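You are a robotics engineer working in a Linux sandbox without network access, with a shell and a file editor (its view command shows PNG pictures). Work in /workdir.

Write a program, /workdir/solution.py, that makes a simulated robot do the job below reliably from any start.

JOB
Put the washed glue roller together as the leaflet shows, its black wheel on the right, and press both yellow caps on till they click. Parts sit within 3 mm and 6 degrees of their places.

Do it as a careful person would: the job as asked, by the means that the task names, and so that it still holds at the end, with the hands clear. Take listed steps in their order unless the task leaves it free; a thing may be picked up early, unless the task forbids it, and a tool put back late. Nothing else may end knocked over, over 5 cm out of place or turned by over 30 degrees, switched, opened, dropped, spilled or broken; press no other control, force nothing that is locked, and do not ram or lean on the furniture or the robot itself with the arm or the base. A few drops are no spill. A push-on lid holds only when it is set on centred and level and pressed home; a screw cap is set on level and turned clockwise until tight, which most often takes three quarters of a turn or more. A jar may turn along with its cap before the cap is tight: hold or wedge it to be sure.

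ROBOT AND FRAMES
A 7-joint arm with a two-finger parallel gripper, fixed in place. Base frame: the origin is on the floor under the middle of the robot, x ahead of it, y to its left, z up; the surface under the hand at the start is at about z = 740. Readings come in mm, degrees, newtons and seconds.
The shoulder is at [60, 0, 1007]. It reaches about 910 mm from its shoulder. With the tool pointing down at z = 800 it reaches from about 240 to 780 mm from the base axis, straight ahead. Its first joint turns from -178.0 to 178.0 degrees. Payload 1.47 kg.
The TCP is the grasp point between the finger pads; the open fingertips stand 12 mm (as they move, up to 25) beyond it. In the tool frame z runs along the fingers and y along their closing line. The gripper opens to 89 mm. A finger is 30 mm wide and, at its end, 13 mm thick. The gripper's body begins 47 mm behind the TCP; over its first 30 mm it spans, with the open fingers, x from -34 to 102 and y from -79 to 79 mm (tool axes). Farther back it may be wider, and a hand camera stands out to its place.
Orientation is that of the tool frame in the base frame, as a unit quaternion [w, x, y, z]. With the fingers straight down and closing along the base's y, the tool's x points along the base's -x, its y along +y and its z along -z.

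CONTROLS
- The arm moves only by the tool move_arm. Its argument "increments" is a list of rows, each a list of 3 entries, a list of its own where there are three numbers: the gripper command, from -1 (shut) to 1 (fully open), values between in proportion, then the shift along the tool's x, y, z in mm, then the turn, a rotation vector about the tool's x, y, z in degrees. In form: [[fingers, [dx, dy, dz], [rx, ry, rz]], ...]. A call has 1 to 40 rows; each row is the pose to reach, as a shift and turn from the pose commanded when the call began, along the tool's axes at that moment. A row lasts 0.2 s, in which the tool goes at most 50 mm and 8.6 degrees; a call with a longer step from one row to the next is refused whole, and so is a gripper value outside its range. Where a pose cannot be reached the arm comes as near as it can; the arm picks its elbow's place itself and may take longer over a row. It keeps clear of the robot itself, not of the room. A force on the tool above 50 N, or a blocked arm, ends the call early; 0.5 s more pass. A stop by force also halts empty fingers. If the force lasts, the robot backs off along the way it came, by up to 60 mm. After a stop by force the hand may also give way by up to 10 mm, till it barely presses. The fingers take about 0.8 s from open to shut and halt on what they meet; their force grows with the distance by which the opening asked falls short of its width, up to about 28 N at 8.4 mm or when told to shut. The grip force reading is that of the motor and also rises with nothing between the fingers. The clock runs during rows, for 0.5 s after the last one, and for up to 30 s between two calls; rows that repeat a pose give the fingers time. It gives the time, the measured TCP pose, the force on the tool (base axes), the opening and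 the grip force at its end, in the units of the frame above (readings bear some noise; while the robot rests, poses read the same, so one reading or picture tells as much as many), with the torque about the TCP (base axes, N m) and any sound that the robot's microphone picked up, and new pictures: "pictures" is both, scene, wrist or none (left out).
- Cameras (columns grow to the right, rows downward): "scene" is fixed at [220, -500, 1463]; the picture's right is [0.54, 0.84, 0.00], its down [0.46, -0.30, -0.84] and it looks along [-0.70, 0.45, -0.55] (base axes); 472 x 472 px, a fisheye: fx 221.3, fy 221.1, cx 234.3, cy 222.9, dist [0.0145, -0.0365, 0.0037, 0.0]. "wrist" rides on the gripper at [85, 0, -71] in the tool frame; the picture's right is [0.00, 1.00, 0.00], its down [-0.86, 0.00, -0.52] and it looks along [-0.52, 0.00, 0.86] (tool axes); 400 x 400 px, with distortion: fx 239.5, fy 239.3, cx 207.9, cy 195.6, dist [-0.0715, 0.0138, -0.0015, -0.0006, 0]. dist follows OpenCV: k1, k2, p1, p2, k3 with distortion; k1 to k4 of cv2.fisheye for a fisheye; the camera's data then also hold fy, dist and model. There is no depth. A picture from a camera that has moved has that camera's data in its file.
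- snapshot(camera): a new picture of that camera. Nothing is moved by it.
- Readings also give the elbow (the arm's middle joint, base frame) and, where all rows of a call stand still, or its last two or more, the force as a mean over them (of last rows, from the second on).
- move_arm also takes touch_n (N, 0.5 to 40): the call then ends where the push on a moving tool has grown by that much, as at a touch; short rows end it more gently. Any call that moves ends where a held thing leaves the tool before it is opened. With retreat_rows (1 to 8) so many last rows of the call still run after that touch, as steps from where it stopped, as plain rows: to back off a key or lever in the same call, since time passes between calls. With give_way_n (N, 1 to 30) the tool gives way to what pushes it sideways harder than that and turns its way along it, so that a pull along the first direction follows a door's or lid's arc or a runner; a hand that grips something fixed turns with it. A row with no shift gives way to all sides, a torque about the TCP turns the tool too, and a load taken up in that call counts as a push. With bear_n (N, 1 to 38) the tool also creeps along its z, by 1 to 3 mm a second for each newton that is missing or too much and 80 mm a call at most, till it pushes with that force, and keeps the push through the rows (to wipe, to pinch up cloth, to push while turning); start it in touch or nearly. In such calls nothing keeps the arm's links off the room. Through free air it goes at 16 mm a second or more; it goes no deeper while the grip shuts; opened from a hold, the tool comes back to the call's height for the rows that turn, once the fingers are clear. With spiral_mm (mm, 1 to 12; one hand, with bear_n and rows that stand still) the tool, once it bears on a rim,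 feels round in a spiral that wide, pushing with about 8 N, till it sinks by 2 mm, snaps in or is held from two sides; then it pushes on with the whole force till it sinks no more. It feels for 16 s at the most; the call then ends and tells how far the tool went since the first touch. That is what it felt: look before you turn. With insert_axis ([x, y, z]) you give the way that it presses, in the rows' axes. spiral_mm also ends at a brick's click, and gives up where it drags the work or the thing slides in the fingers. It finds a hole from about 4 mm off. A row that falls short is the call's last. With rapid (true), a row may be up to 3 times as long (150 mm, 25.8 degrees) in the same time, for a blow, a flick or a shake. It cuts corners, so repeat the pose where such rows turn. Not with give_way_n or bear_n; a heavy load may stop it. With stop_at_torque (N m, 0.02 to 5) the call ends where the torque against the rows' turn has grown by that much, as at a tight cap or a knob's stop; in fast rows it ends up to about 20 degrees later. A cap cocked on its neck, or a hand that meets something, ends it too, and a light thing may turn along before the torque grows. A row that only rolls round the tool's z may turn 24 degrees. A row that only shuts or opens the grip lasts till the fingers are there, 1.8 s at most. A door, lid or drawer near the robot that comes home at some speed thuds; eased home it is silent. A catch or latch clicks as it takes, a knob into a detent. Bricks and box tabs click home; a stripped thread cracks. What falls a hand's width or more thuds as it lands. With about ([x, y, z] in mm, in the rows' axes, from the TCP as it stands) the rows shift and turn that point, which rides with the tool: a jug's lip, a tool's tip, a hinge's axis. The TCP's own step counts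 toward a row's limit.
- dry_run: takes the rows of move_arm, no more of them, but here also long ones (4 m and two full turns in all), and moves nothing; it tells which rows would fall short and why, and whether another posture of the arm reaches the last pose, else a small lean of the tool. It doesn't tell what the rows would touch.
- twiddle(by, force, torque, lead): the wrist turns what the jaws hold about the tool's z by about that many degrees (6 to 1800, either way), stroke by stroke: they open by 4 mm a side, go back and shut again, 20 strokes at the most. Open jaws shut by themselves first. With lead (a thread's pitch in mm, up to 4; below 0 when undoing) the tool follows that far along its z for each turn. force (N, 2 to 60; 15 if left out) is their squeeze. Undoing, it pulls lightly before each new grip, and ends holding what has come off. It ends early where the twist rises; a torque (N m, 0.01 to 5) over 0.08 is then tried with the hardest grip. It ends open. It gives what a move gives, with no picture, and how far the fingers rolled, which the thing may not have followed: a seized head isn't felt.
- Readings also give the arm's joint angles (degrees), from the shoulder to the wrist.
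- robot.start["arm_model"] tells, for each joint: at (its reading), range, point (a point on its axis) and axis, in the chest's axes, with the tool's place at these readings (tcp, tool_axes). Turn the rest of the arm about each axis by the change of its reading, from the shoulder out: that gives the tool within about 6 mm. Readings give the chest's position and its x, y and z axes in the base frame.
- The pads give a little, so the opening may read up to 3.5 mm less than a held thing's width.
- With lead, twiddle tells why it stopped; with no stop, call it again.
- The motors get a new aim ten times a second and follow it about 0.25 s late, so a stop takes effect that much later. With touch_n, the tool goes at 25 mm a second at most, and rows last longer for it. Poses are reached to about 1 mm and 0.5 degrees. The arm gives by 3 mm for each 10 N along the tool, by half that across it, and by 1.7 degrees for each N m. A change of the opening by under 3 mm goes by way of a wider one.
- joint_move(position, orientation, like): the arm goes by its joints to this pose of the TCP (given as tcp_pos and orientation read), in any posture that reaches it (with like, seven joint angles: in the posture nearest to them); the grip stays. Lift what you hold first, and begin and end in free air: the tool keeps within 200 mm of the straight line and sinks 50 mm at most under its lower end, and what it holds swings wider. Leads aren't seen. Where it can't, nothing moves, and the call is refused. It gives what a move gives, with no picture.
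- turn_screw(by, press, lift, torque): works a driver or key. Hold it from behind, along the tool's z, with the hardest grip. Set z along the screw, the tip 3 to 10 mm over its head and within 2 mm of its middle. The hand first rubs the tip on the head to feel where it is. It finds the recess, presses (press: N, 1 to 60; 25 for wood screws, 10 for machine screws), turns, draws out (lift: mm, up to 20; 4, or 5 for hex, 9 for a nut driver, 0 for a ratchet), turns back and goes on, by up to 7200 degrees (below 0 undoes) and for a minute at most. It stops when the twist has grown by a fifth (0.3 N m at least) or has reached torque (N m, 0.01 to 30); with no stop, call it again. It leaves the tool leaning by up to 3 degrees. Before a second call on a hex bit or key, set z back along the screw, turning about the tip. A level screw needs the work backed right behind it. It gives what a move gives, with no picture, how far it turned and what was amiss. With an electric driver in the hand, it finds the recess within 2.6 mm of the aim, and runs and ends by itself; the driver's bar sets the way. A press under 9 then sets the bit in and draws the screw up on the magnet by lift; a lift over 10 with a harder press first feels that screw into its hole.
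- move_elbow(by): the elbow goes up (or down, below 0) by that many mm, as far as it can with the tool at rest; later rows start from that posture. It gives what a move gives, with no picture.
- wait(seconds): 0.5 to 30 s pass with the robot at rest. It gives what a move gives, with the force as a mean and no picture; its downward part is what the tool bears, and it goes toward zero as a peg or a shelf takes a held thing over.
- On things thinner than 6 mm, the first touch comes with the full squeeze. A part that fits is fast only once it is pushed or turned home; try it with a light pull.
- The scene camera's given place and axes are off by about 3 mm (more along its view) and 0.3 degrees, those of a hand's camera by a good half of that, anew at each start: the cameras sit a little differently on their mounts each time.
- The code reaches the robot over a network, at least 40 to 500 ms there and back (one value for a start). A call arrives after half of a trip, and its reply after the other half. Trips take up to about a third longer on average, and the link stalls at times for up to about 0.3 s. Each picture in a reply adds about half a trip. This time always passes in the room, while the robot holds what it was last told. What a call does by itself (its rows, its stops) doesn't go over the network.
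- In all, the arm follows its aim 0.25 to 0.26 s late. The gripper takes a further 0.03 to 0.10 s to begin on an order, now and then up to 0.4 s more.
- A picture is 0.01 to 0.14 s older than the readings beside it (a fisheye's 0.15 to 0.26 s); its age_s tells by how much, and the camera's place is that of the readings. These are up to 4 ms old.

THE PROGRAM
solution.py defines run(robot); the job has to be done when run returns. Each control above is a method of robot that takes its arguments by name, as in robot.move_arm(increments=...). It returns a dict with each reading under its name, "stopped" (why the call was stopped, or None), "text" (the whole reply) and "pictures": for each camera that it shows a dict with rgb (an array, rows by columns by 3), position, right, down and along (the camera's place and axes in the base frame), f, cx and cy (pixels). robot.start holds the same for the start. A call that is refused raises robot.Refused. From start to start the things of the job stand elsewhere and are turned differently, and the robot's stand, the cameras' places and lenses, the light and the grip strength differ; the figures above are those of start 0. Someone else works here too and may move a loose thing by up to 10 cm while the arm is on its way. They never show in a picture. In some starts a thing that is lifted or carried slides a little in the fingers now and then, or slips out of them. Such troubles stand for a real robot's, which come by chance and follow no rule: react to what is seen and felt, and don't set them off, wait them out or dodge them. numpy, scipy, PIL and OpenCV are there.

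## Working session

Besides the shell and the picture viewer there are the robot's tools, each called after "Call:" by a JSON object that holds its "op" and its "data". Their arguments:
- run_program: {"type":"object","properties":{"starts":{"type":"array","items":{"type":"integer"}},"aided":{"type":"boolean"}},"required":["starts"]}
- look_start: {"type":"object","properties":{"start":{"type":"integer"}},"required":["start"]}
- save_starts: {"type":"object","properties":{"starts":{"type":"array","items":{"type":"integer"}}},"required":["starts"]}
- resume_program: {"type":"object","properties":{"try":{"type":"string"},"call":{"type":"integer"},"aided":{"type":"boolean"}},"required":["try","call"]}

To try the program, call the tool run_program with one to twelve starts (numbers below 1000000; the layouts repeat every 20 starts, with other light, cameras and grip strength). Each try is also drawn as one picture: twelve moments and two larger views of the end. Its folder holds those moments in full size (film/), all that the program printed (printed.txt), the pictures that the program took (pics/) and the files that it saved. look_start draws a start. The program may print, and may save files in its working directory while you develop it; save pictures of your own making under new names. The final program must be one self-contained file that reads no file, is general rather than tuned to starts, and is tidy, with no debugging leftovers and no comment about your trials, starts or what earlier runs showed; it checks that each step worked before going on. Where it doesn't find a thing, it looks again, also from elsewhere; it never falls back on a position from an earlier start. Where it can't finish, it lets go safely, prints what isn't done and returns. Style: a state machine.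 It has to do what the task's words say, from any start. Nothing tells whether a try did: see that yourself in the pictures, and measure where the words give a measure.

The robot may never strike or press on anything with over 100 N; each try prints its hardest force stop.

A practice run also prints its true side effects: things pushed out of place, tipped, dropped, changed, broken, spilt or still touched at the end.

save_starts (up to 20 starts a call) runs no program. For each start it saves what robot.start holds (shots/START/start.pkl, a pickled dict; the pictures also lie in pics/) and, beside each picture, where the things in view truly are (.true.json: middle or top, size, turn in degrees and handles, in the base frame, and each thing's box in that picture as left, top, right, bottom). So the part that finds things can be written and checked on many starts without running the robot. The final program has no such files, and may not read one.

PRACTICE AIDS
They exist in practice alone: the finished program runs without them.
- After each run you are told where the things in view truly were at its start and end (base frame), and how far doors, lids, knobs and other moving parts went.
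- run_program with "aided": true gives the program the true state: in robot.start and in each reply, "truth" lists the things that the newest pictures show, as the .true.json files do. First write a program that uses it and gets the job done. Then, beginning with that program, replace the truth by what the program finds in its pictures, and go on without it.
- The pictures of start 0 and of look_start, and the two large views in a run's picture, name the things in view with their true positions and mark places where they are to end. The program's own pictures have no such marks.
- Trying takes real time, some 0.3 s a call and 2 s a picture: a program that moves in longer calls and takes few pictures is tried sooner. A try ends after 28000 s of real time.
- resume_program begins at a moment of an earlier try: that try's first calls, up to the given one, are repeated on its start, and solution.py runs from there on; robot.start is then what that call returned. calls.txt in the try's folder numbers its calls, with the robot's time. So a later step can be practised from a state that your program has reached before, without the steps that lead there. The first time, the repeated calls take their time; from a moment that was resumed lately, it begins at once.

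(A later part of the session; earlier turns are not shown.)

View /workdir/out/all_wrist0.png

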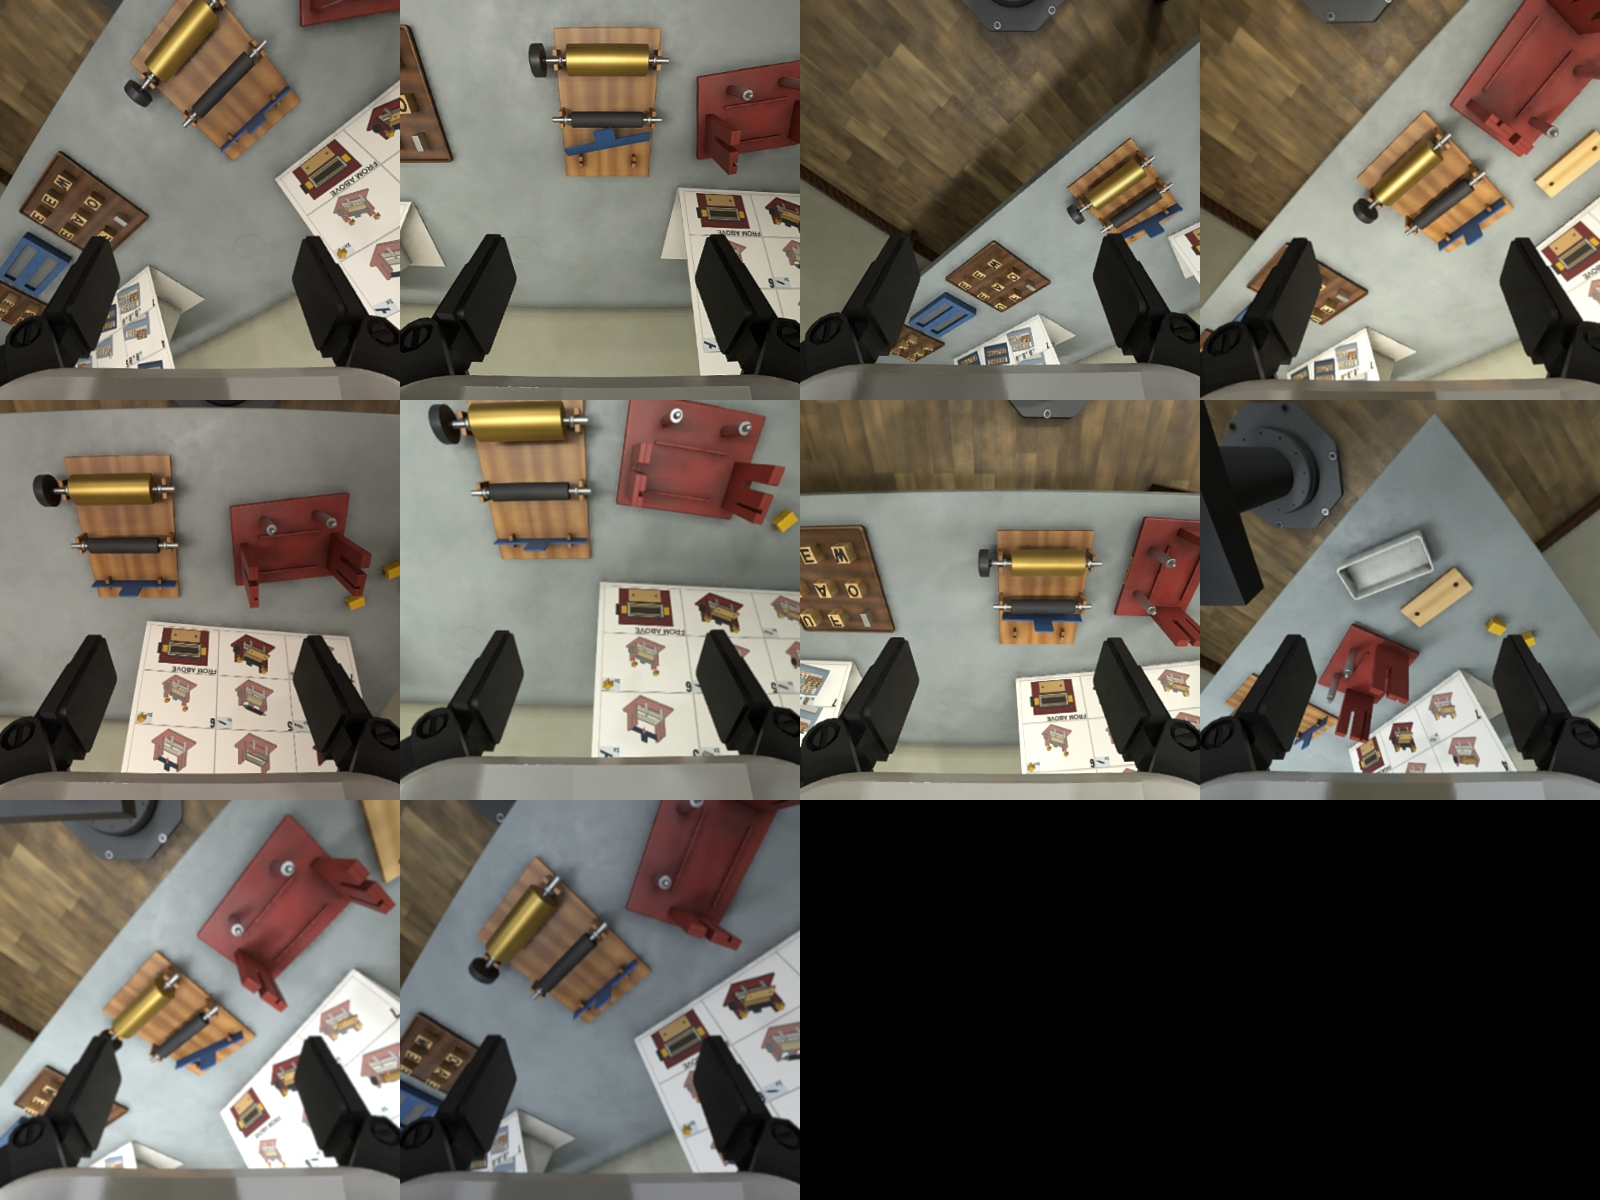

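View /workdir/out/all_wrist1.png

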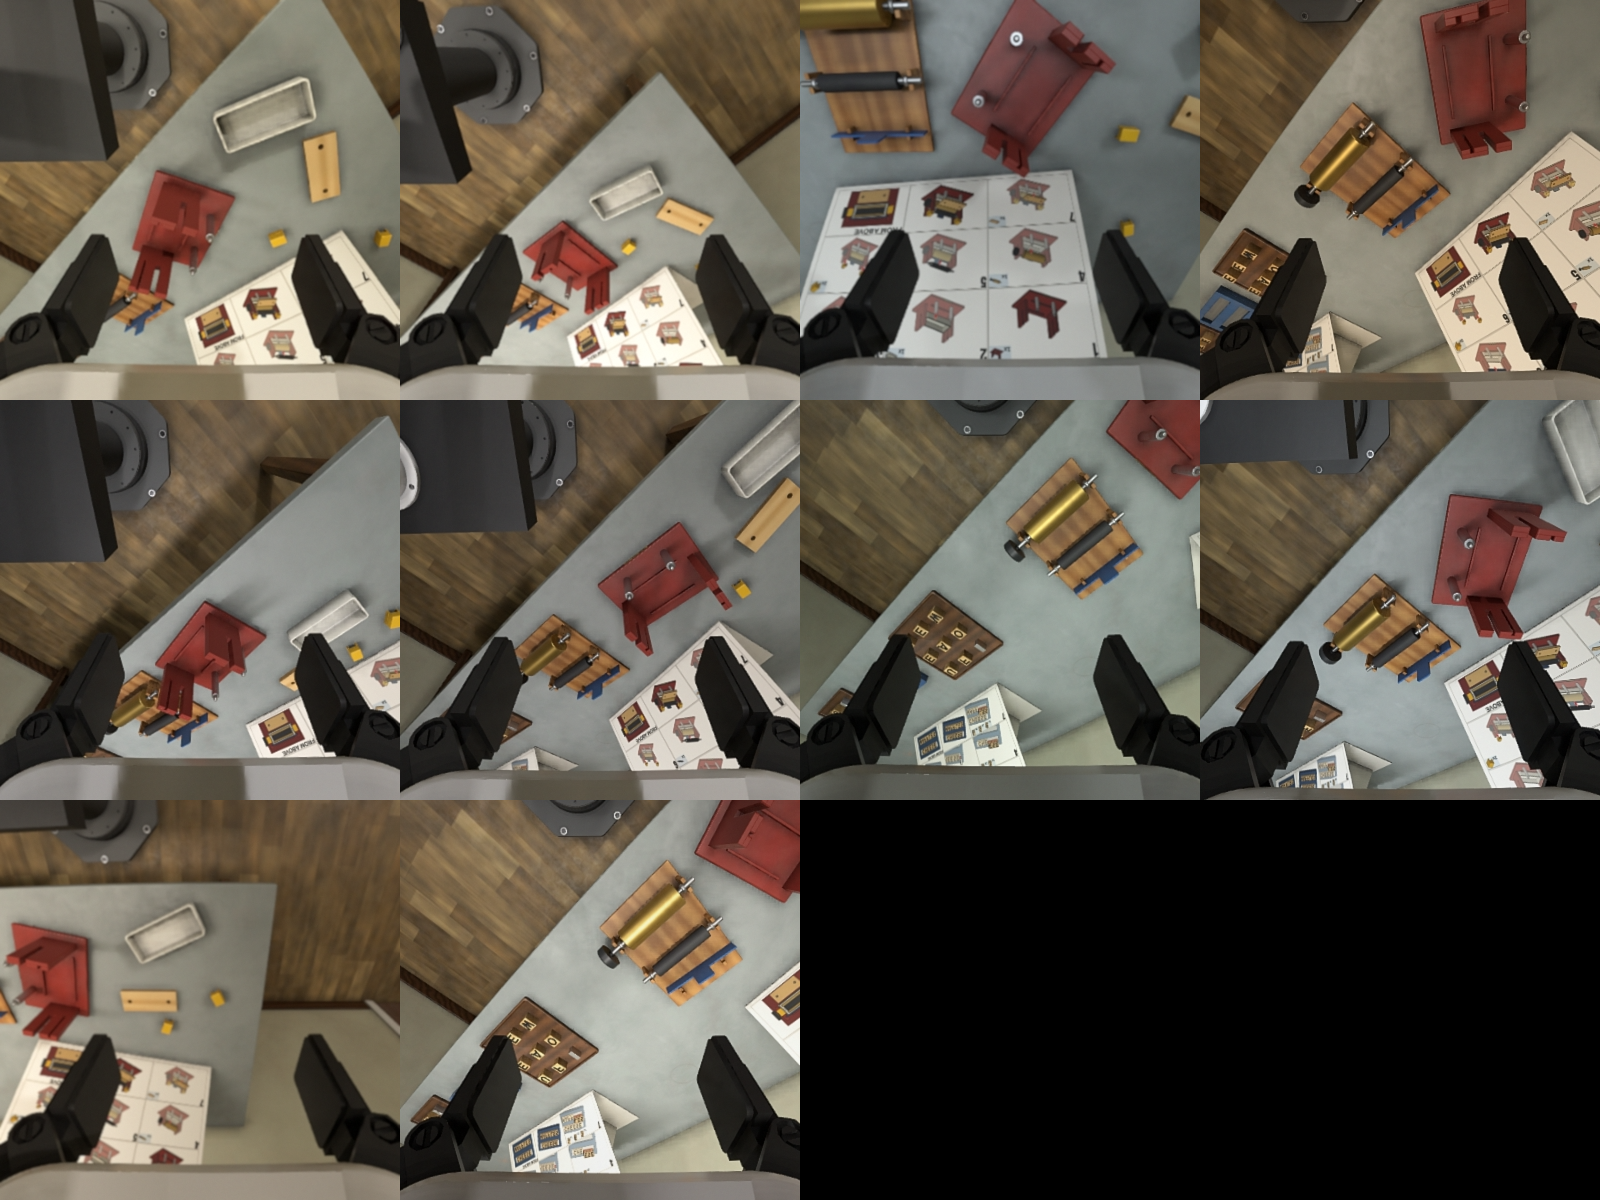

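View /workdir/out/all_scene0.png

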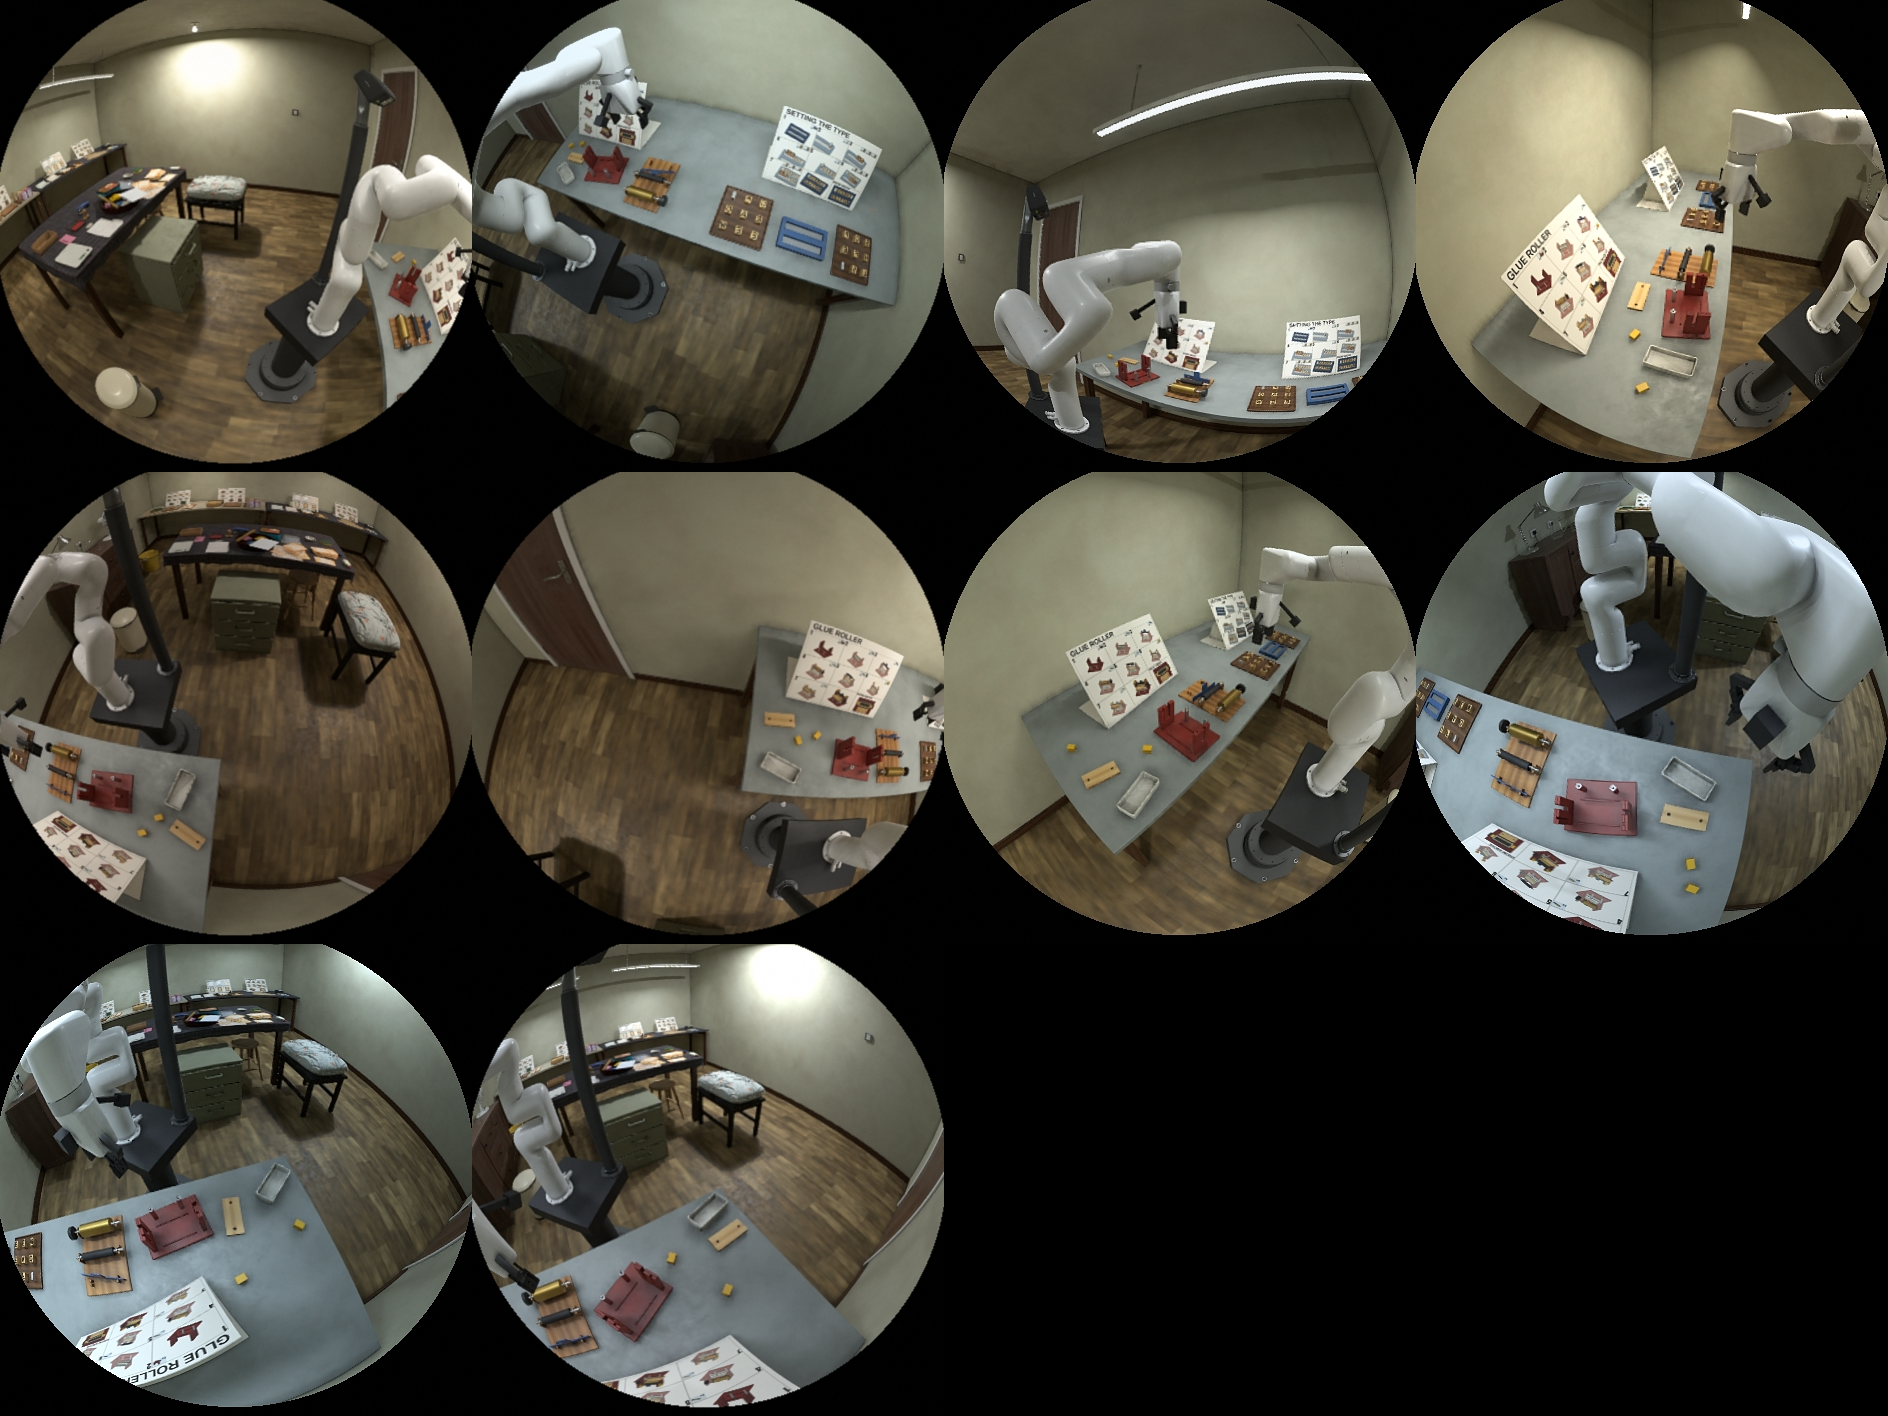

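```bash
cd /workdir; cat > tools/base.py <<'E'
import numpy as np, pickle, os, time
from scipy.spatial.transform import Rotation as Rot
def quat_R(q): return Rot.from_quat([q[1],q[2],q[3],q[0]]).as_matrix()
def R_quat(R):
    q=Rot.from_matrix(R).as_quat(); return [float(q[3]),float(q[0]),float(q[1]),float(q[2])]
def unit(v): v=np.asarray(v,float); return v/np.linalg.norm(v)
def down(yaw):
    c,s=np.cos(np.radians(yaw)),np.sin(np.radians(yaw))
    return np.array([[c,s,0],[s,-c,0],[0,0,-1.]])
CAMP=np.array([85,0,-71.]); 
CAMR=np.array([[0,1,0],[-.8556,0,-.5178],[-.5178,0,.8556]]).T
def look_pose(cam,target,downhint):
    a=unit(np.array(target,float)-cam); d=np.array(downhint,float); d=unit(d-a*(d@a)); r=np.cross(d,a)
    R=np.c_[r,d,a]@CAMR.T
    R=Rot.from_matrix(R).as_matrix()
    return np.array(cam,float)-R@CAMP,R
class Arm:
    def __init__(s,robot):
        s.r=robot; s.last=robot.start; s.g=1.0; s.log=[]
    @property
    def p(s): return np.array(s.last['tcp_pos'],float)
    @property
    def R(s): return quat_R(s.last['orientation'])
    def go(s,p,R,g=None,step=40,rs=8,pictures=None,hold=0,**kw):
        if g is not None: s.g=g
        p0,R0=s.p,s.R
        d=R0.T@(np.array(p)-p0); rv=Rot.from_matrix(R0.T@R).as_rotvec(degrees=True)
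        n=int(max(1,np.ceil(np.linalg.norm(d)/step),np.ceil(np.linalg.norm(rv)/rs)))
        n=min(n,40-hold)
        rows=[[s.g,list(d*k/n),list(rv*k/n)] for k in range(1,n+1)]
        rows+=[rows[-1]]*hold
        if pictures: kw['pictures']=pictures
        s.last=s.r.move_arm(increments=rows,**kw)
        return s.last
    def snap(s,tag=''):
        o=s.r.snapshot(camera='wrist')
        s.log.append(dict(tag=tag,pic=o['pictures']['wrist'],read={k:v for k,v in s.last.items() if k!='pictures'},truth=o.get('truth')))
        return o
    def save(s,name='log.pkl'): pickle.dump(s.log,open(name,'wb'))
E
cat > tools/ex1.py <<'E'
def run(robot):
    print(os.getcwd(), os.listdir('.'), os.path.exists('/workdir/tools/base.py'))
    print({k:v for k,v in robot.start.items() if k not in('pictures','text')})
    print([m for m in dir(robot) if not m.startswith('_')])
    A=Arm(robot)
    c=np.array([686,55,873.]); yaw=np.radians(-93)
    u=np.array([np.cos(yaw),np.sin(yaw),0]); n=np.array([u[1],-u[0],0])
    if n[0]>0: n=-n
    up=unit(np.array([0,0,265.])-n*150); nn=np.cross(u,up); 
    if nn[2]<0: nn=-nn
    mid=c+n*20
    A.go([400,50,1100],down(180))
    p,R=look_pose(mid+nn*330,mid,up); o=A.go(p,R); print(o['text']); o=A.snap(); print(o.keys(), o['text'])
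    for j in (1,0,-1):
        for i in (-1,0,1):
            t=mid+u*i*135+up*(j*88-15)
            v=unit(nn+np.array([0,0,.35]))
            p,R=look_pose(t+v*185,t,up)
            o=A.go(p,R); print(p,o['tcp_pos'],o['stopped'],o['joint angles']); A.snap()
    A.go([400,50,1100],down(180))
    A.save()
E
cat tools/base.py tools/ex1.py > solution.py
```

```text
(no output)
```

Call:
{"op": "run_program", "data": {"starts": [5], "aided": true}}

```text
start 5: the program ran to its end; ended at 23 s after 22 calls; force stops 0; side effects: none; picture: runs/003_start5/film.png
truly, at the start (base frame, mm): roller frame middle [389.0, -26.0, 793.0], turned -97.0 degrees; glue trough middle [336.0, 273.0, 754.0], turned 69.0 degrees; glue wiper middle [498.0, -240.0, 774.0], turned -90.0 degrees; brass roller middle [344.0, -249.0, 778.0], turned -90.0 degrees; rubber roller middle [424.0, -240.0, 774.0], turned -90.0 degrees; feed shelf middle [507.0, 288.0, 745.0], turned -85.0 degrees; bearing cap middle [439.0, 217.0, 750.0], turned -69.0 degrees; bearing cap middle [467.0, 143.0, 750.0], turned -132.0 degrees; roller leaflet middle [686.0, 55.0, 873.0], turned -93.0 degrees
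truly, at the end (base frame, mm): roller frame middle [389.0, -26.0, 793.0], turned -97.0 degrees; glue trough middle [336.0, 273.0, 754.0], turned 69.0 degrees; glue wiper middle [498.0, -240.0, 774.0], turned -90.0 degrees; brass roller middle [344.0, -249.0, 778.0], turned -90.0 degrees; rubber roller middle [424.0, -240.0, 774.0], turned -90.0 degrees; feed shelf middle [507.0, 288.0, 745.0], turned -85.0 degrees; bearing cap middle [439.0, 217.0, 750.0], turned -69.0 degrees; bearing cap middle [467.0, 143.0, 750.0], turned -132.0 degrees; roller leaflet middle [686.0, 55.0, 873.0], turned -93.0 degrees
 'yaw': -132.0, 'tilt': 0, 'foot_top_z': [740.0, 760.0]}, {'name': 'roller leaflet', 'centre': [686.0, 55.0, 873.0], 'size': [420.0, 193.0, 265.0], 'yaw': -93.0, 'tilt': 0, 'foot_top_z': [740.0, 1005.0]}], 'arm_model': {'at': [-51.54, -12.24, 29.86, 114.9, 6.23, 75.85, 156.2], 'range': [[-175.0, 175.0], [-116.0, 118.0], [-175.0, 175.0], [-3.0, 181.0], [-175.0, 175.0], [-95.0, 178.0], [-175.0, 175.0]], 'point': [[60.0, 0.0, 0.0], [60.0, 0.0, 0.0], [21.4, 48.6, 286.3], [69.5, 30.0, 296.0], [394.1, -103.7, 286.8], [394.1, -103.7, 286.8], [463.6, -134.4, 189.8]], 'axis': [[0.0, 0.0, 1.0], [0.783, 0.622, 0.0], [-0.1318, 0.1659, 0.9773], [0.3764, 0.9204, -0.1055], [0.8873, -0.3909, -0.2448], [0.4032, 0.9151, -0.0003], [-0.0005, -0.0001, -1.0]], 'slides': [False, False, False, False, False, False, False], 'tcp': [463.5, -134.4, 40.0], 'tool_axes': [[-1.0, -0.0004, 0.0005], [-0.0004, 1.0, -0.0001], [-0.0005, -0.0001, -1.0]]}}
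['Refused', 'start']
t: 3.1
tcp_pos: [484.3, 64.6, 1014.7]
orientation: [0.247, 0.027, 0.969, -0.004]
wrist_force: [-0.5, 0.6, 0.5]
wrist_torque: [-0.01, 0.0, 0.0]
gripper_width: 88.7
grasp_force: 0.1
joint angles: [-40.7, -41.2, 46.5, 144.1, 38.7, 42.0, 164.7]
elbow: [-40.5, 134.0, 1250.9]
joints allow a turn about the tool's z of: [10.0, -360.0]
chest position: [0.7, -0.6, 1006.2]
chest axes: [[1.0, 0.0, 0.0], [0.0, 1.0, 0.0], [0.0, 0.0, 1.0]]
dict_keys(['stopped', 'text', 'taken', 'truth', 'pictures']) taken
[ 676.40819136  190.6879521  1018.18343748] [672.9, 191.9, 1017.9] None [-110.6, -47.3, 101.4, 81.7, 46.9, 72.2, 175.9]
[ 669.34283727   55.87296491 1018.18343748] [674.2, 56.7, 1018.2] None [-117.1, -42.9, 98.8, 89.8, 47.4, 70.3, 161.2]
[ 662.27748318  -78.94202228 1018.18343748] [661.7, -77.7, 1021.4] None [-128.6, -40.0, 98.4, 92.0, 47.8, 70.5, 147.8]
[633.11895582 192.9566448  941.60083424] [638.5, 193.1, 938.1] None [-100.6, -49.8, 100.2, 98.6, 52.8, 62.0, 171.8]
[626.05360173  58.14165761 941.60083424] [618.1, 55.7, 941.3] None [-103.2, -43.2, 94.5, 111.1, 52.7, 58.4, 155.3]
[618.98824764 -76.67332958 941.60083424] [625.0, -76.1, 943.6] None [-119.9, -39.8, 97.7, 109.3, 51.5, 58.2, 141.8]
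[589.82972029 195.2253375  865.01823099] [588.5, 192.1, 865.5] None [-91.8, -50.6, 102.2, 113.6, 58.9, 51.8, 167.7]
[582.76436619  60.41035031 865.01823099] [579.9, 64.2, 868.3] None [-98.0, -43.8, 98.8, 123.1, 59.4, 48.1, 151.2]
[575.6990121  -74.40463688 865.01823099] [576.8, -73.5, 861.6] None [-115.3, -40.3, 101.0, 124.0, 61.4, 47.1, 133.4]
```

```bash
cd /workdir; ls runs/003_start5 runs/003_start5/pics; head -c 1500 runs/003_start5/printed.txt; cat runs/003_start5/calls.txt | cut -c1-200 | head; cat > tools/mont.py <<'E'
import sys,pickle,numpy as np,cv2
def mont(ims,cols,out,sc=1):
    ims=[cv2.resize(i,None,fx=sc,fy=sc,interpolation=cv2.INTER_CUBIC) if sc!=1 else i for i in ims]
    h=max(i.shape[0] for i in ims); w=max(i.shape[1] for i in ims); rows=-(-len(ims)//cols)
    M=np.zeros((rows*h,cols*w,3),np.uint8)
    for k,i in enumerate(ims): M[k//cols*h:k//cols*h+i.shape[0],k%cols*w:k%cols*w+i.shape[1]]=i
    cv2.imwrite(out,M[...,::-1])
E
python3 -c "
import sys;sys.path.insert(0,'tools')
from mont import *
L=pickle.load(open('runs/003_start5/log.pkl','rb'))
ims=[l['pic']['rgb'][::-1,::-1].copy() for l in L]
mont(ims[:1],1,'out/a.png',3)
mont([i[120:340,80:320] for i in ims[1:]],3,'out/b.png',2.6)
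"
```

```text
runs/003_start5:
calls.txt
film
film.png
log.pkl
pics
printed.txt
solution.py

runs/003_start5/pics:
000_scene.json
000_scene.png
000_wrist.json
000_wrist.png
003_wrist.json
003_wrist.png
006_wrist.json
006_wrist.png
008_wrist.json
008_wrist.png
010_wrist.json
010_wrist.png
013_wrist.json
013_wrist.png
015_wrist.json
015_wrist.png
017_wrist.json
017_wrist.png
020_wrist.json
020_wrist.png
022_wrist.json
022_wrist.png
024_wrist.json
024_wrist.png
/workdir/runs/003_start5 ['.link', 'solution.py', 'printed.txt', 'pics'] True
{'stopped': None, 't': 0.0, 'tcp_pos': [464.1, -134.3, 1046.4], 'orientation': [0.0, 0.0, 1.0, 0.0], 'wrist_force': [-0.2, -0.4, 0.2], 'wrist_torque': [0.0, -0.02, 0.03], 'gripper_width': 88.7, 'grasp_force': 0.0, 'joint angles': [-51.5, -12.2, 29.9, 114.9, 6.2, 75.9, 156.2], 'elbow': [72.1, 28.8, 1306.1], 'chest position': [0.8, -0.6, 1006.2], 'chest axes': [[1.0, 0.0004, 0.0], [-0.0004, 1.0, 0.0], [0.0, 0.0, 1.0]], 'truth': [{'name': 'roller frame', 'centre': [389.0, -26.0, 793.0], 'size': [180.0, 137.0, 106.0], 'yaw': -97.0, 'tilt': 0, 'foot_top_z': [740.0, 846.0]}, {'name': 'glue trough', 'centre': [336.0, 273.0, 754.0], 'size': [128.0, 56.0, 28.0], 'yaw': 69.0, 'tilt': 0, 'foot_top_z': [740.0, 768.0]}, {'name': 'glue wiper', 'centre': [498.0, -240.0, 774.0], 'size': [143.0, 3.0, 52.0], 'yaw': -90.0, 'tilt': 0, 'foot_top_z': [748.0, 800.0]}, {'name': 'brass roller', 'centre': [344.0, -249.0, 778.0], 'size': [182.0, 42.0, 42.0], 'yaw': -90.0, 'tilt': 9, 'foot_top_z': [754.0, 802.0]}, {'name': 'rubber roller', 'centre': [424.0, -240.0, 774.0], 'size': [164.0, 24.0, 24.0], 'yaw': -90.0, 'tilt': 9, 'foot_top_z': [760.0, 788.0]}, {'name': 'feed shelf', 'centre': [507.0, 288.0, 745.0], 'size': [112.0, 48.0, 10.0], 'yaw': -85.0, 'tilt': 0, 'foot_top_z':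 [740.0, 750.0]}, {'name': 'bearing cap', 'centre': [439.0, 217.0, 750.0], 'size': [20.0, 28.0, 20.0], 'yaw': -69.0, 'tilt': 0, 'foot_top_z': [740.0, 761 1.8 s move_arm
2 3.1 s move_arm
3 3.2 s snapshot
4 5.2 s move_arm
5 5.3 s snapshot
6 6.7 s move_arm
7 6.7 s snapshot
8 8.9 s move_arm
9 9.0 s snapshot
10 11.2 s move_arm
```

View /workdir/out/a.png

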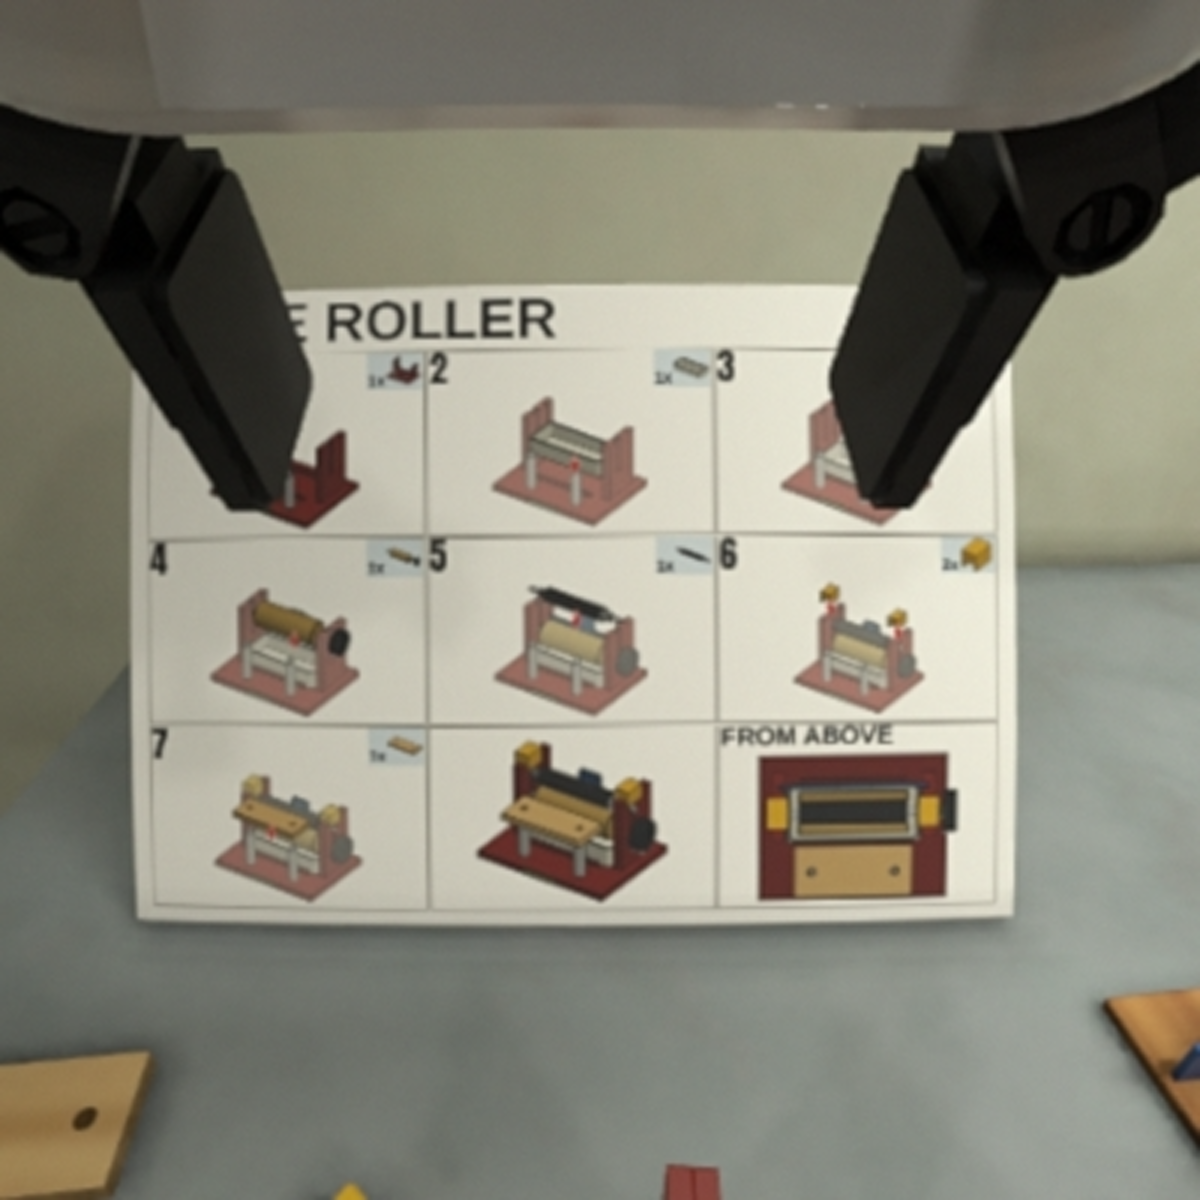

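View /workdir/out/b.png

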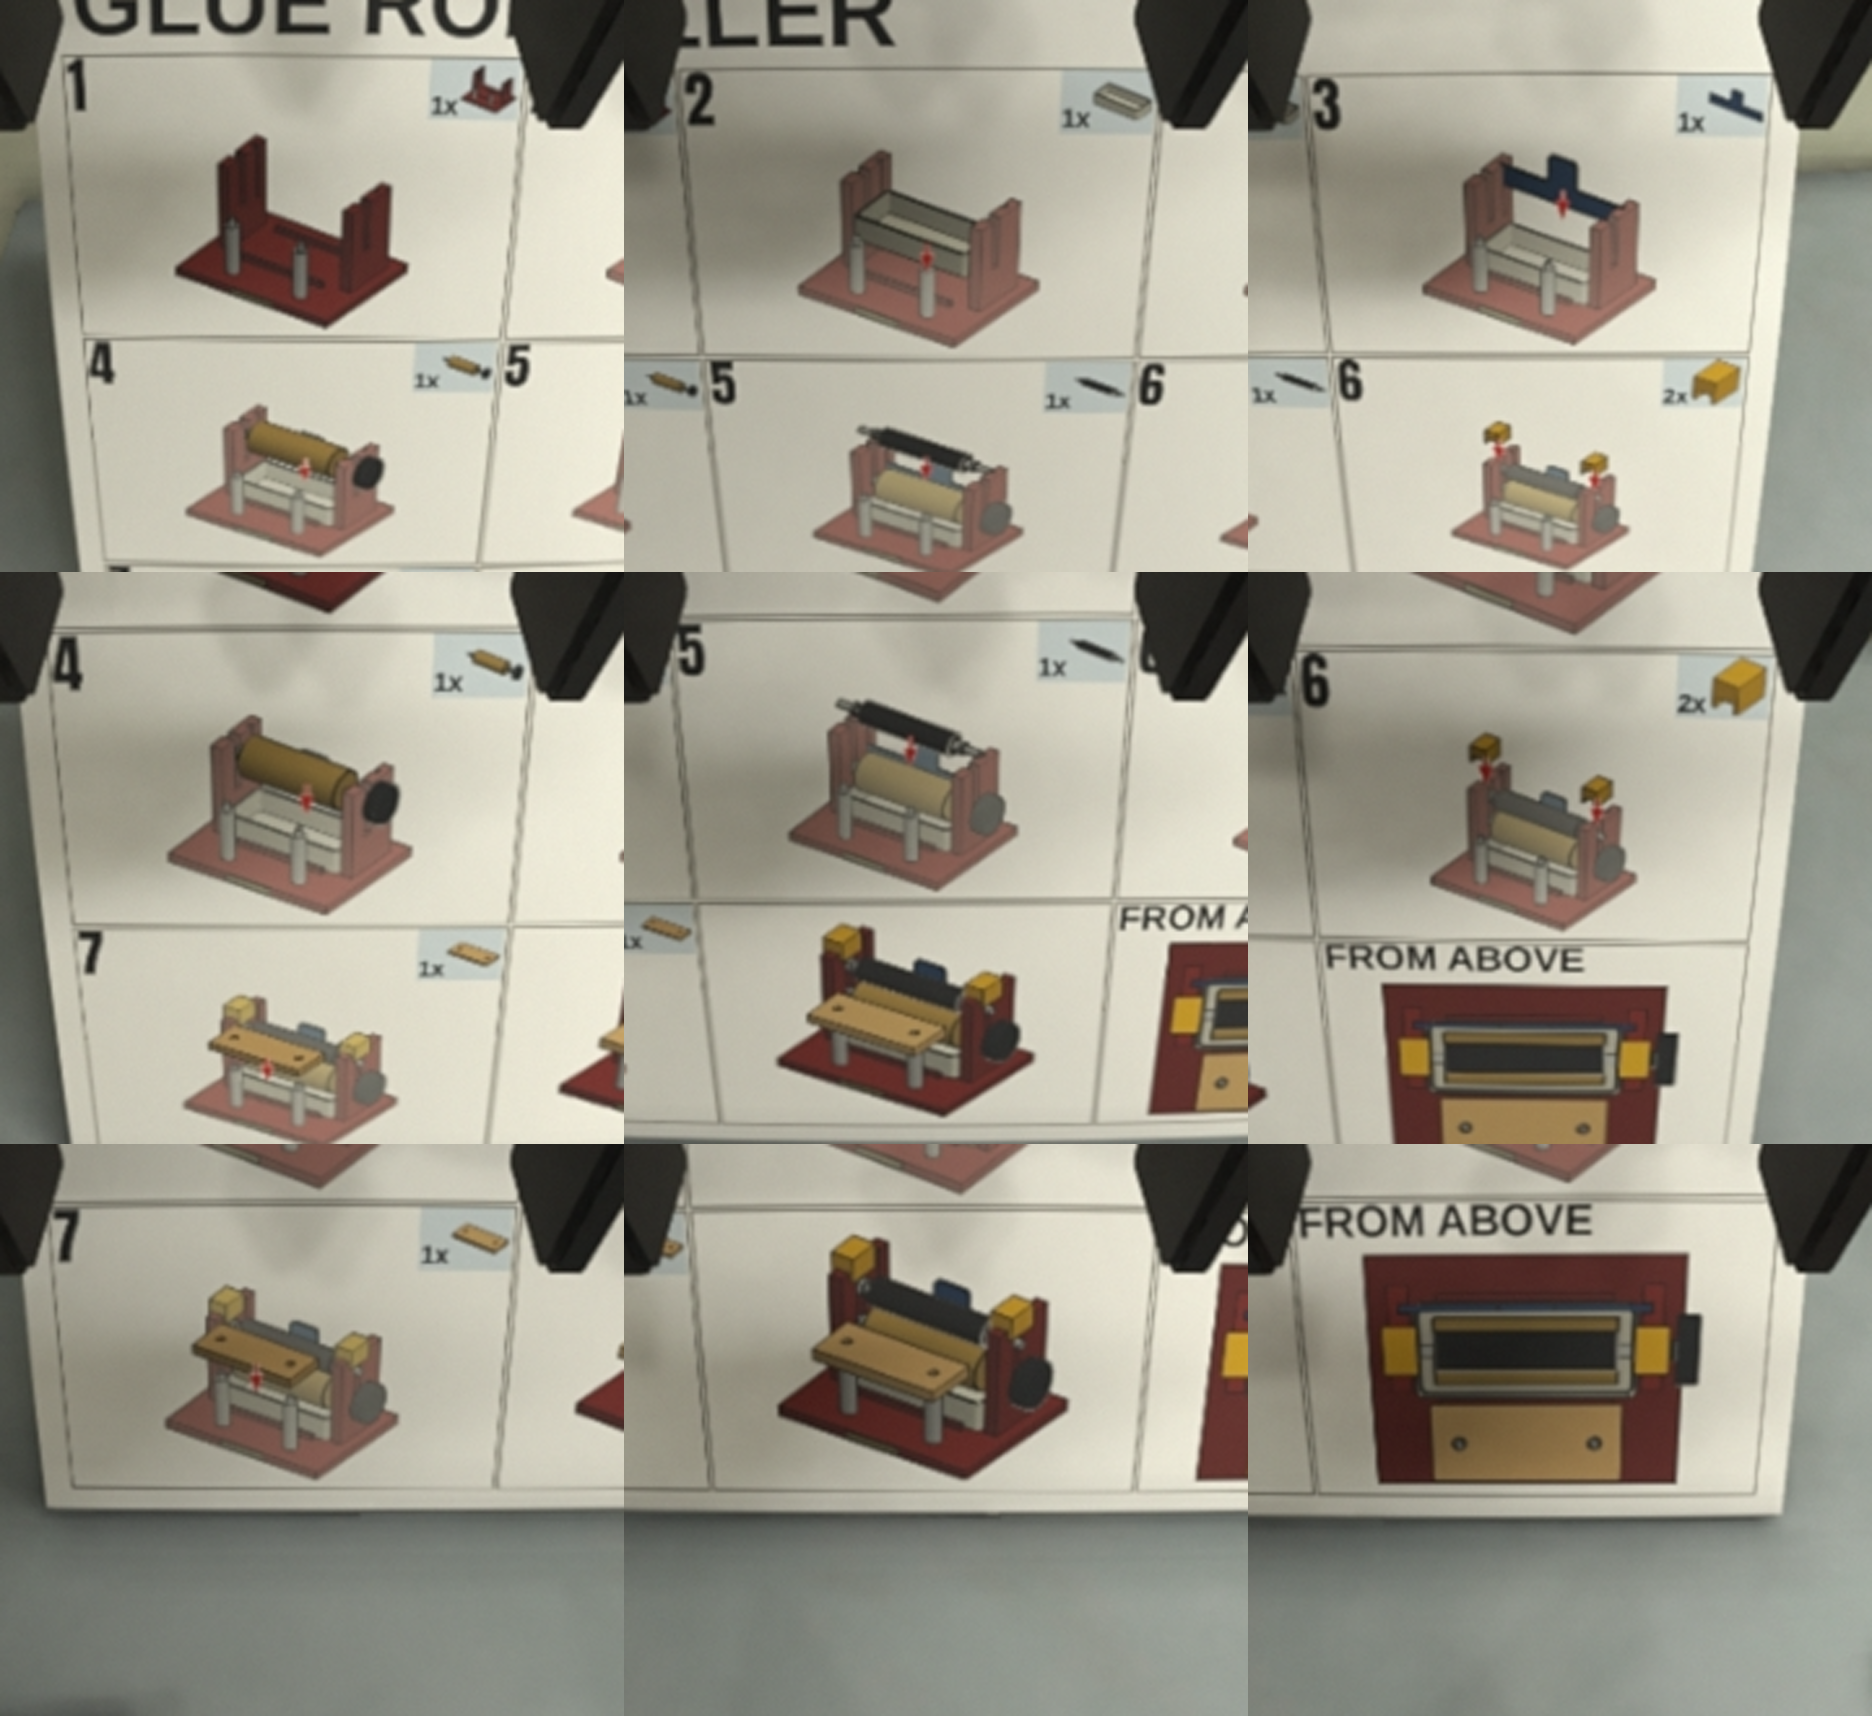

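```bash
cd /workdir; cat >> tools/base.py <<'E'
def wrap(a): return (a+180)%360-180
def Rz(a): return Rot.from_euler('z',a,degrees=True).as_matrix()
def split(R):
    """R = lean @ down(yaw)"""
    z=R[:,2]; ax=np.cross([0,0,-1.],z); s=np.linalg.norm(ax)
    rv=ax/s*np.arctan2(s,-z[2]) if s>1e-9 else np.zeros(3)
    D=Rot.from_rotvec(-rv).as_matrix()@R
    return rv,np.degrees(np.arctan2(D[1,0],D[0,0]))
def azim(p): return np.degrees(np.arctan2(p[1],p[0]-60))
class Arm2(Arm):
    def __init__(s,robot):
        Arm.__init__(s,robot); s.cp,s.cR=s.p,s.R
    def rows(s,p,R,step=45,rs=8):
        p=np.array(p,float)
        l0,y0=split(s.cR); l1,y1=split(R)
        j=s.last['joint angles'][6]
        r0=wrap(y0-azim(s.cp)+j)-j; r1=wrap(y1-azim(p))
        dy=r1-r0+wrap(azim(p)-azim(s.cp))
        n=int(max(1,np.ceil(np.linalg.norm(p-s.cp)/step),np.ceil((abs(dy)+np.degrees(np.linalg.norm(l1-l0)))/rs)))
        return [(s.cp+(p-s.cp)*k/n,Rot.from_rotvec(l0+(l1-l0)*k/n).as_matrix()@down(y0+dy*k/n)) for k in range(1,n+1)]
    def send(s,poses,**kw):
        while poses:
            part,poses=poses[:20],poses[20:]
            rows=[[s.g,[float(x) for x in s.cR.T@(p-s.cp)],[float(x) for x in Rot.from_matrix(s.cR.T@R).as_rotvec(degrees=True)]] for p,R in part]
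            s.last=s.r.move_arm(increments=rows,**kw)
            s.cp,s.cR=part[-1]
            if s.last['stopped']:
                print('STOP',s.last['stopped']); s.cp,s.cR=s.p,s.R; break
        return s.last
    def go(s,p,R,g=None,step=45,rs=8,hold=0,**kw):
        if g is not None: s.g=g
        r=s.rows(p,R,step,rs); return s.send(r+[r[-1]]*hold,**kw)
    def err(s): return np.round(s.p-s.cp,1),np.round(Rot.from_matrix(s.R@s.cR.T).as_rotvec(degrees=True),2)
def view(target,az,el,dist):
    d=np.array([np.cos(np.radians(az)),np.sin(np.radians(az)),0])
    cam=np.array(target)+dist*(d*np.cos(np.radians(el))+np.array([0,0,np.sin(np.radians(el))]))
    return look_pose(cam,target,-d*np.sin(np.radians(el))+np.array([0,0,np.cos(np.radians(el))]))
E
cat > tools/ex2.py <<'E'
def run(robot):
    A=Arm2(robot)
    def shot(t,az,el,dist,tag):
        p,R=view(t,az,el,dist)
        o=A.go(p,R,hold=2); e1=A.err(); A.last=robot.wait(seconds=0.5)
        print(tag,az,el,p.round(),e1,A.err(),o['joint angles']); A.snap(f'{tag} {az} {el}')
    F=np.array([389,-26,793.]); Rf=Rz(-97)
    A.go([420,-60,1000],down(90))
    for az in (128,83,38,-7,-52,-97,-142,-165): shot(F,az,62,215,'frame')
    for az in (-142,-97,-7,83,128): shot(F,az,88,220,'frametop')
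    for sx in (1,-1):
        t=F+Rf@np.array([sx*73,25,40])
        for az,el in ((128,55),(83,50),(83,85),(38,55),(-7,60),(-52,55),(-97,50),(-97,85),(-142,55)): shot(t,az,el,135,f'cheek{sx}')
        A.go(A.cp+[0,0,60],A.cR)
    A.go([420,-60,1000],down(90))
    for t,tag in (([439,217,750],'cap'),([507,288,745],'shelf'),([336,273,754],'trough')):
        for az,el in ((140,55),(90,85),(20,55),(-50,60)): shot(t,az,el,135 if tag=='cap' else 155,tag)
        A.go(A.cp+[0,0,100],A.cR)
    A.go([420,-60,1000],down(0))
    for t,tag in (([498,-240,774],'wiper'),([424,-240,774],'rubber'),([344,-249,778],'brass')):
        for az,el in ((0,50),(0,88),(-45,55),(-90,55),(-140,50),(-180,45)): shot(t,az,el,160,tag)
        A.go(A.cp+[0,0,60],A.cR)
    A.save()
E
cat tools/base.py tools/ex2.py > solution.py
```

```text
(no output)
```

Call:
{"op": "run_program", "data": {"starts": [5], "aided": true}}

```text
start 5: the program ran to its end; ended at 278 s after 201 calls; force stops 0; side effects: none; picture: runs/004_start5/film.png
truly, at the start (base frame, mm): roller frame middle [389.0, -26.0, 793.0], turned -97.0 degrees; glue trough middle [336.0, 273.0, 754.0], turned 69.0 degrees; glue wiper middle [498.0, -240.0, 774.0], turned -90.0 degrees; brass roller middle [344.0, -249.0, 778.0], turned -90.0 degrees; rubber roller middle [424.0, -240.0, 774.0], turned -90.0 degrees; feed shelf middle [507.0, 288.0, 745.0], turned -85.0 degrees; bearing cap middle [439.0, 217.0, 750.0], turned -69.0 degrees; bearing cap middle [467.0, 143.0, 750.0], turned -132.0 degrees; roller leaflet middle [686.0, 55.0, 873.0], turned -93.0 degrees
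truly, at the end (base frame, mm): roller frame middle [389.0, -26.0, 793.0], turned -97.0 degrees; glue trough middle [336.0, 273.0, 754.0], turned 69.0 degrees; glue wiper middle [498.0, -240.0, 774.0], turned -90.0 degrees; brass roller middle [344.0, -249.0, 778.0], turned -90.0 degrees; rubber roller middle [424.0, -240.0, 774.0], turned -90.0 degrees; feed shelf middle [530.0, 215.0, 745.0], turned -87.0 degrees; bearing cap middle [439.0, 217.0, 750.0], turned -69.0 degrees; bearing cap middle [467.0, 143.0, 750.0], turned -132.0 degrees; letter o block middle [398.0, -559.0, 757.0], turned -90.0 degrees; metal spacer middle [462.0, -559.0, 755.0], turned -90.0 degrees; letter a block middle [398.0, -615.0, 757.0], turned -90.0 degrees; letter f block middle [462.0, -615.0, 757.0], turned -89.0 degrees
-240.  838.] (array([-1.9,  2.3, -0.7]), array([ 0.13, -0.08, -0.1 ])) (array([-1.8,  2.3, -0.7]), array([ 0.11, -0.08,  0.01])) [74.3, -29.8, -106.4, 132.5, -39.6, 32.6, 175.7]
rubber 0 50 [ 432. -240.  839.] (array([-0.8, -0.2,  0.7]), array([0.12, 0.01, 0.11])) (array([-0.8, -0.2,  0.7]), array([0.12, 0.01, 0.11])) [76.3, -52.2, -94.7, 120.8, -56.5, 77.0, 8.7]
rubber 0 88 [ 390. -240.  830.] (array([0.5, 1.1, 0.8]), array([-0.03, -0.  ,  0.11])) (array([0.6, 0.9, 0.8]), array([0.05, 0.11, 0.25])) [36.6, -66.4, -92.1, 151.0, -83.5, 39.6, 7.3]
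rubber -45 55 [ 426. -242.  840.] (array([-1. , -0.5,  1.7]), array([ 0.1 , -0.14,  0.07])) (array([-1. , -0.3,  1.6]), array([ 0.1 , -0.14,  0.18])) [68.4, -48.6, -93.7, 126.2, -52.6, 66.9, 48.7]
rubber -90 55 [ 424. -242.  840.] (array([-1. , -0.6,  0.6]), array([0.07, 0.31, 0.42])) (array([-0.9, -0.5,  0.6]), array([0.07, 0.31, 0.42])) [66.7, -40.2, -96.4, 128.7, -44.8, 58.0, 87.5]
rubber -140 50 [ 418. -245.  839.] (array([-0.1, -0.1,  0.3]), array([-0.01, -0.1 ,  0.14])) (array([-0.1, -0.1,  0.3]), array([ 0.03, -0.21,  0.13])) [59.4, -31.8, -96.1, 135.1, -34.0, 44.3, 126.8]
rubber -180 45 [ 410. -240.  838.] (array([ 0.8, -0.7, -0.1]), array([ 0.01,  0.15, -0.11])) (array([ 0.8, -0.5, -0.2]), array([ 0.01,  0.15, -0.11])) [47.0, -18.5, -87.2, 146.0, -21.7, 25.9, 157.1]
brass 0 50 [ 352. -249.  843.] (array([ 0.4,  1.5, -0.1]), array([-0.11, -0.21,  0.01])) (array([ 0.4,  1.4, -0.1]), array([-0.12, -0.21, -0.11])) [56.3, -51.2, -85.5, 133.8, -56.9, 75.8, 4.7]
brass 0 88 [ 310. -249.  834.] (array([-0.5,  1.6, -0.4]), array([-0.03,  0.11,  0.11])) (array([-0.5,  1.3, -0.5]), array([-0.03,  0.11,  0.11])) [14.3, -74.1, -88.4, 159.6, -78.4, 46.8, -9.1]
brass -45 55 [ 346. -251.  844.] (array([-0.4,  1.9, -0.6]), array([-0.01, -0.09,  0.03])) (array([-0.4,  1.9, -0.6]), array([-0.11, -0.05,  0.08])) [47.8, -48.5, -84.1, 137.9, -53.2, 66.5, 43.7]
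brass -90 55 [ 344. -251.  844.] (array([0.1, 0.1, 0.1]), array([0.07, 0.16, 0.01])) (array([0.1, 0. , 0.2]), array([0.07, 0.16, 0.01])) [43.6, -40.3, -83.9, 139.9, -45.2, 58.0, 81.7]
brass -140 50 [ 338. -254.  843.] (array([ 0.5, -0.1, -0. ]), array([-0.09,  0.12,  0.1 ])) (array([ 0.5, -0.1, -0. ]), array([-0.09,  0.12,  0.1 ])) [33.3, -33.9, -80.7, 145.1, -35.4, 46.2, 120.1]
brass -180 45 [ 330. -249.  842.] (array([-0.9, -0.8,  1.5]), array([-0.26,  0.04,  0.2 ])) (array([-0.8, -0.8,  1.6]), array([-0.26,  0.04,  0.2 ])) [15.4, -28.3, -68.0, 155.4, -31.1, 30.6, 154.1]
```

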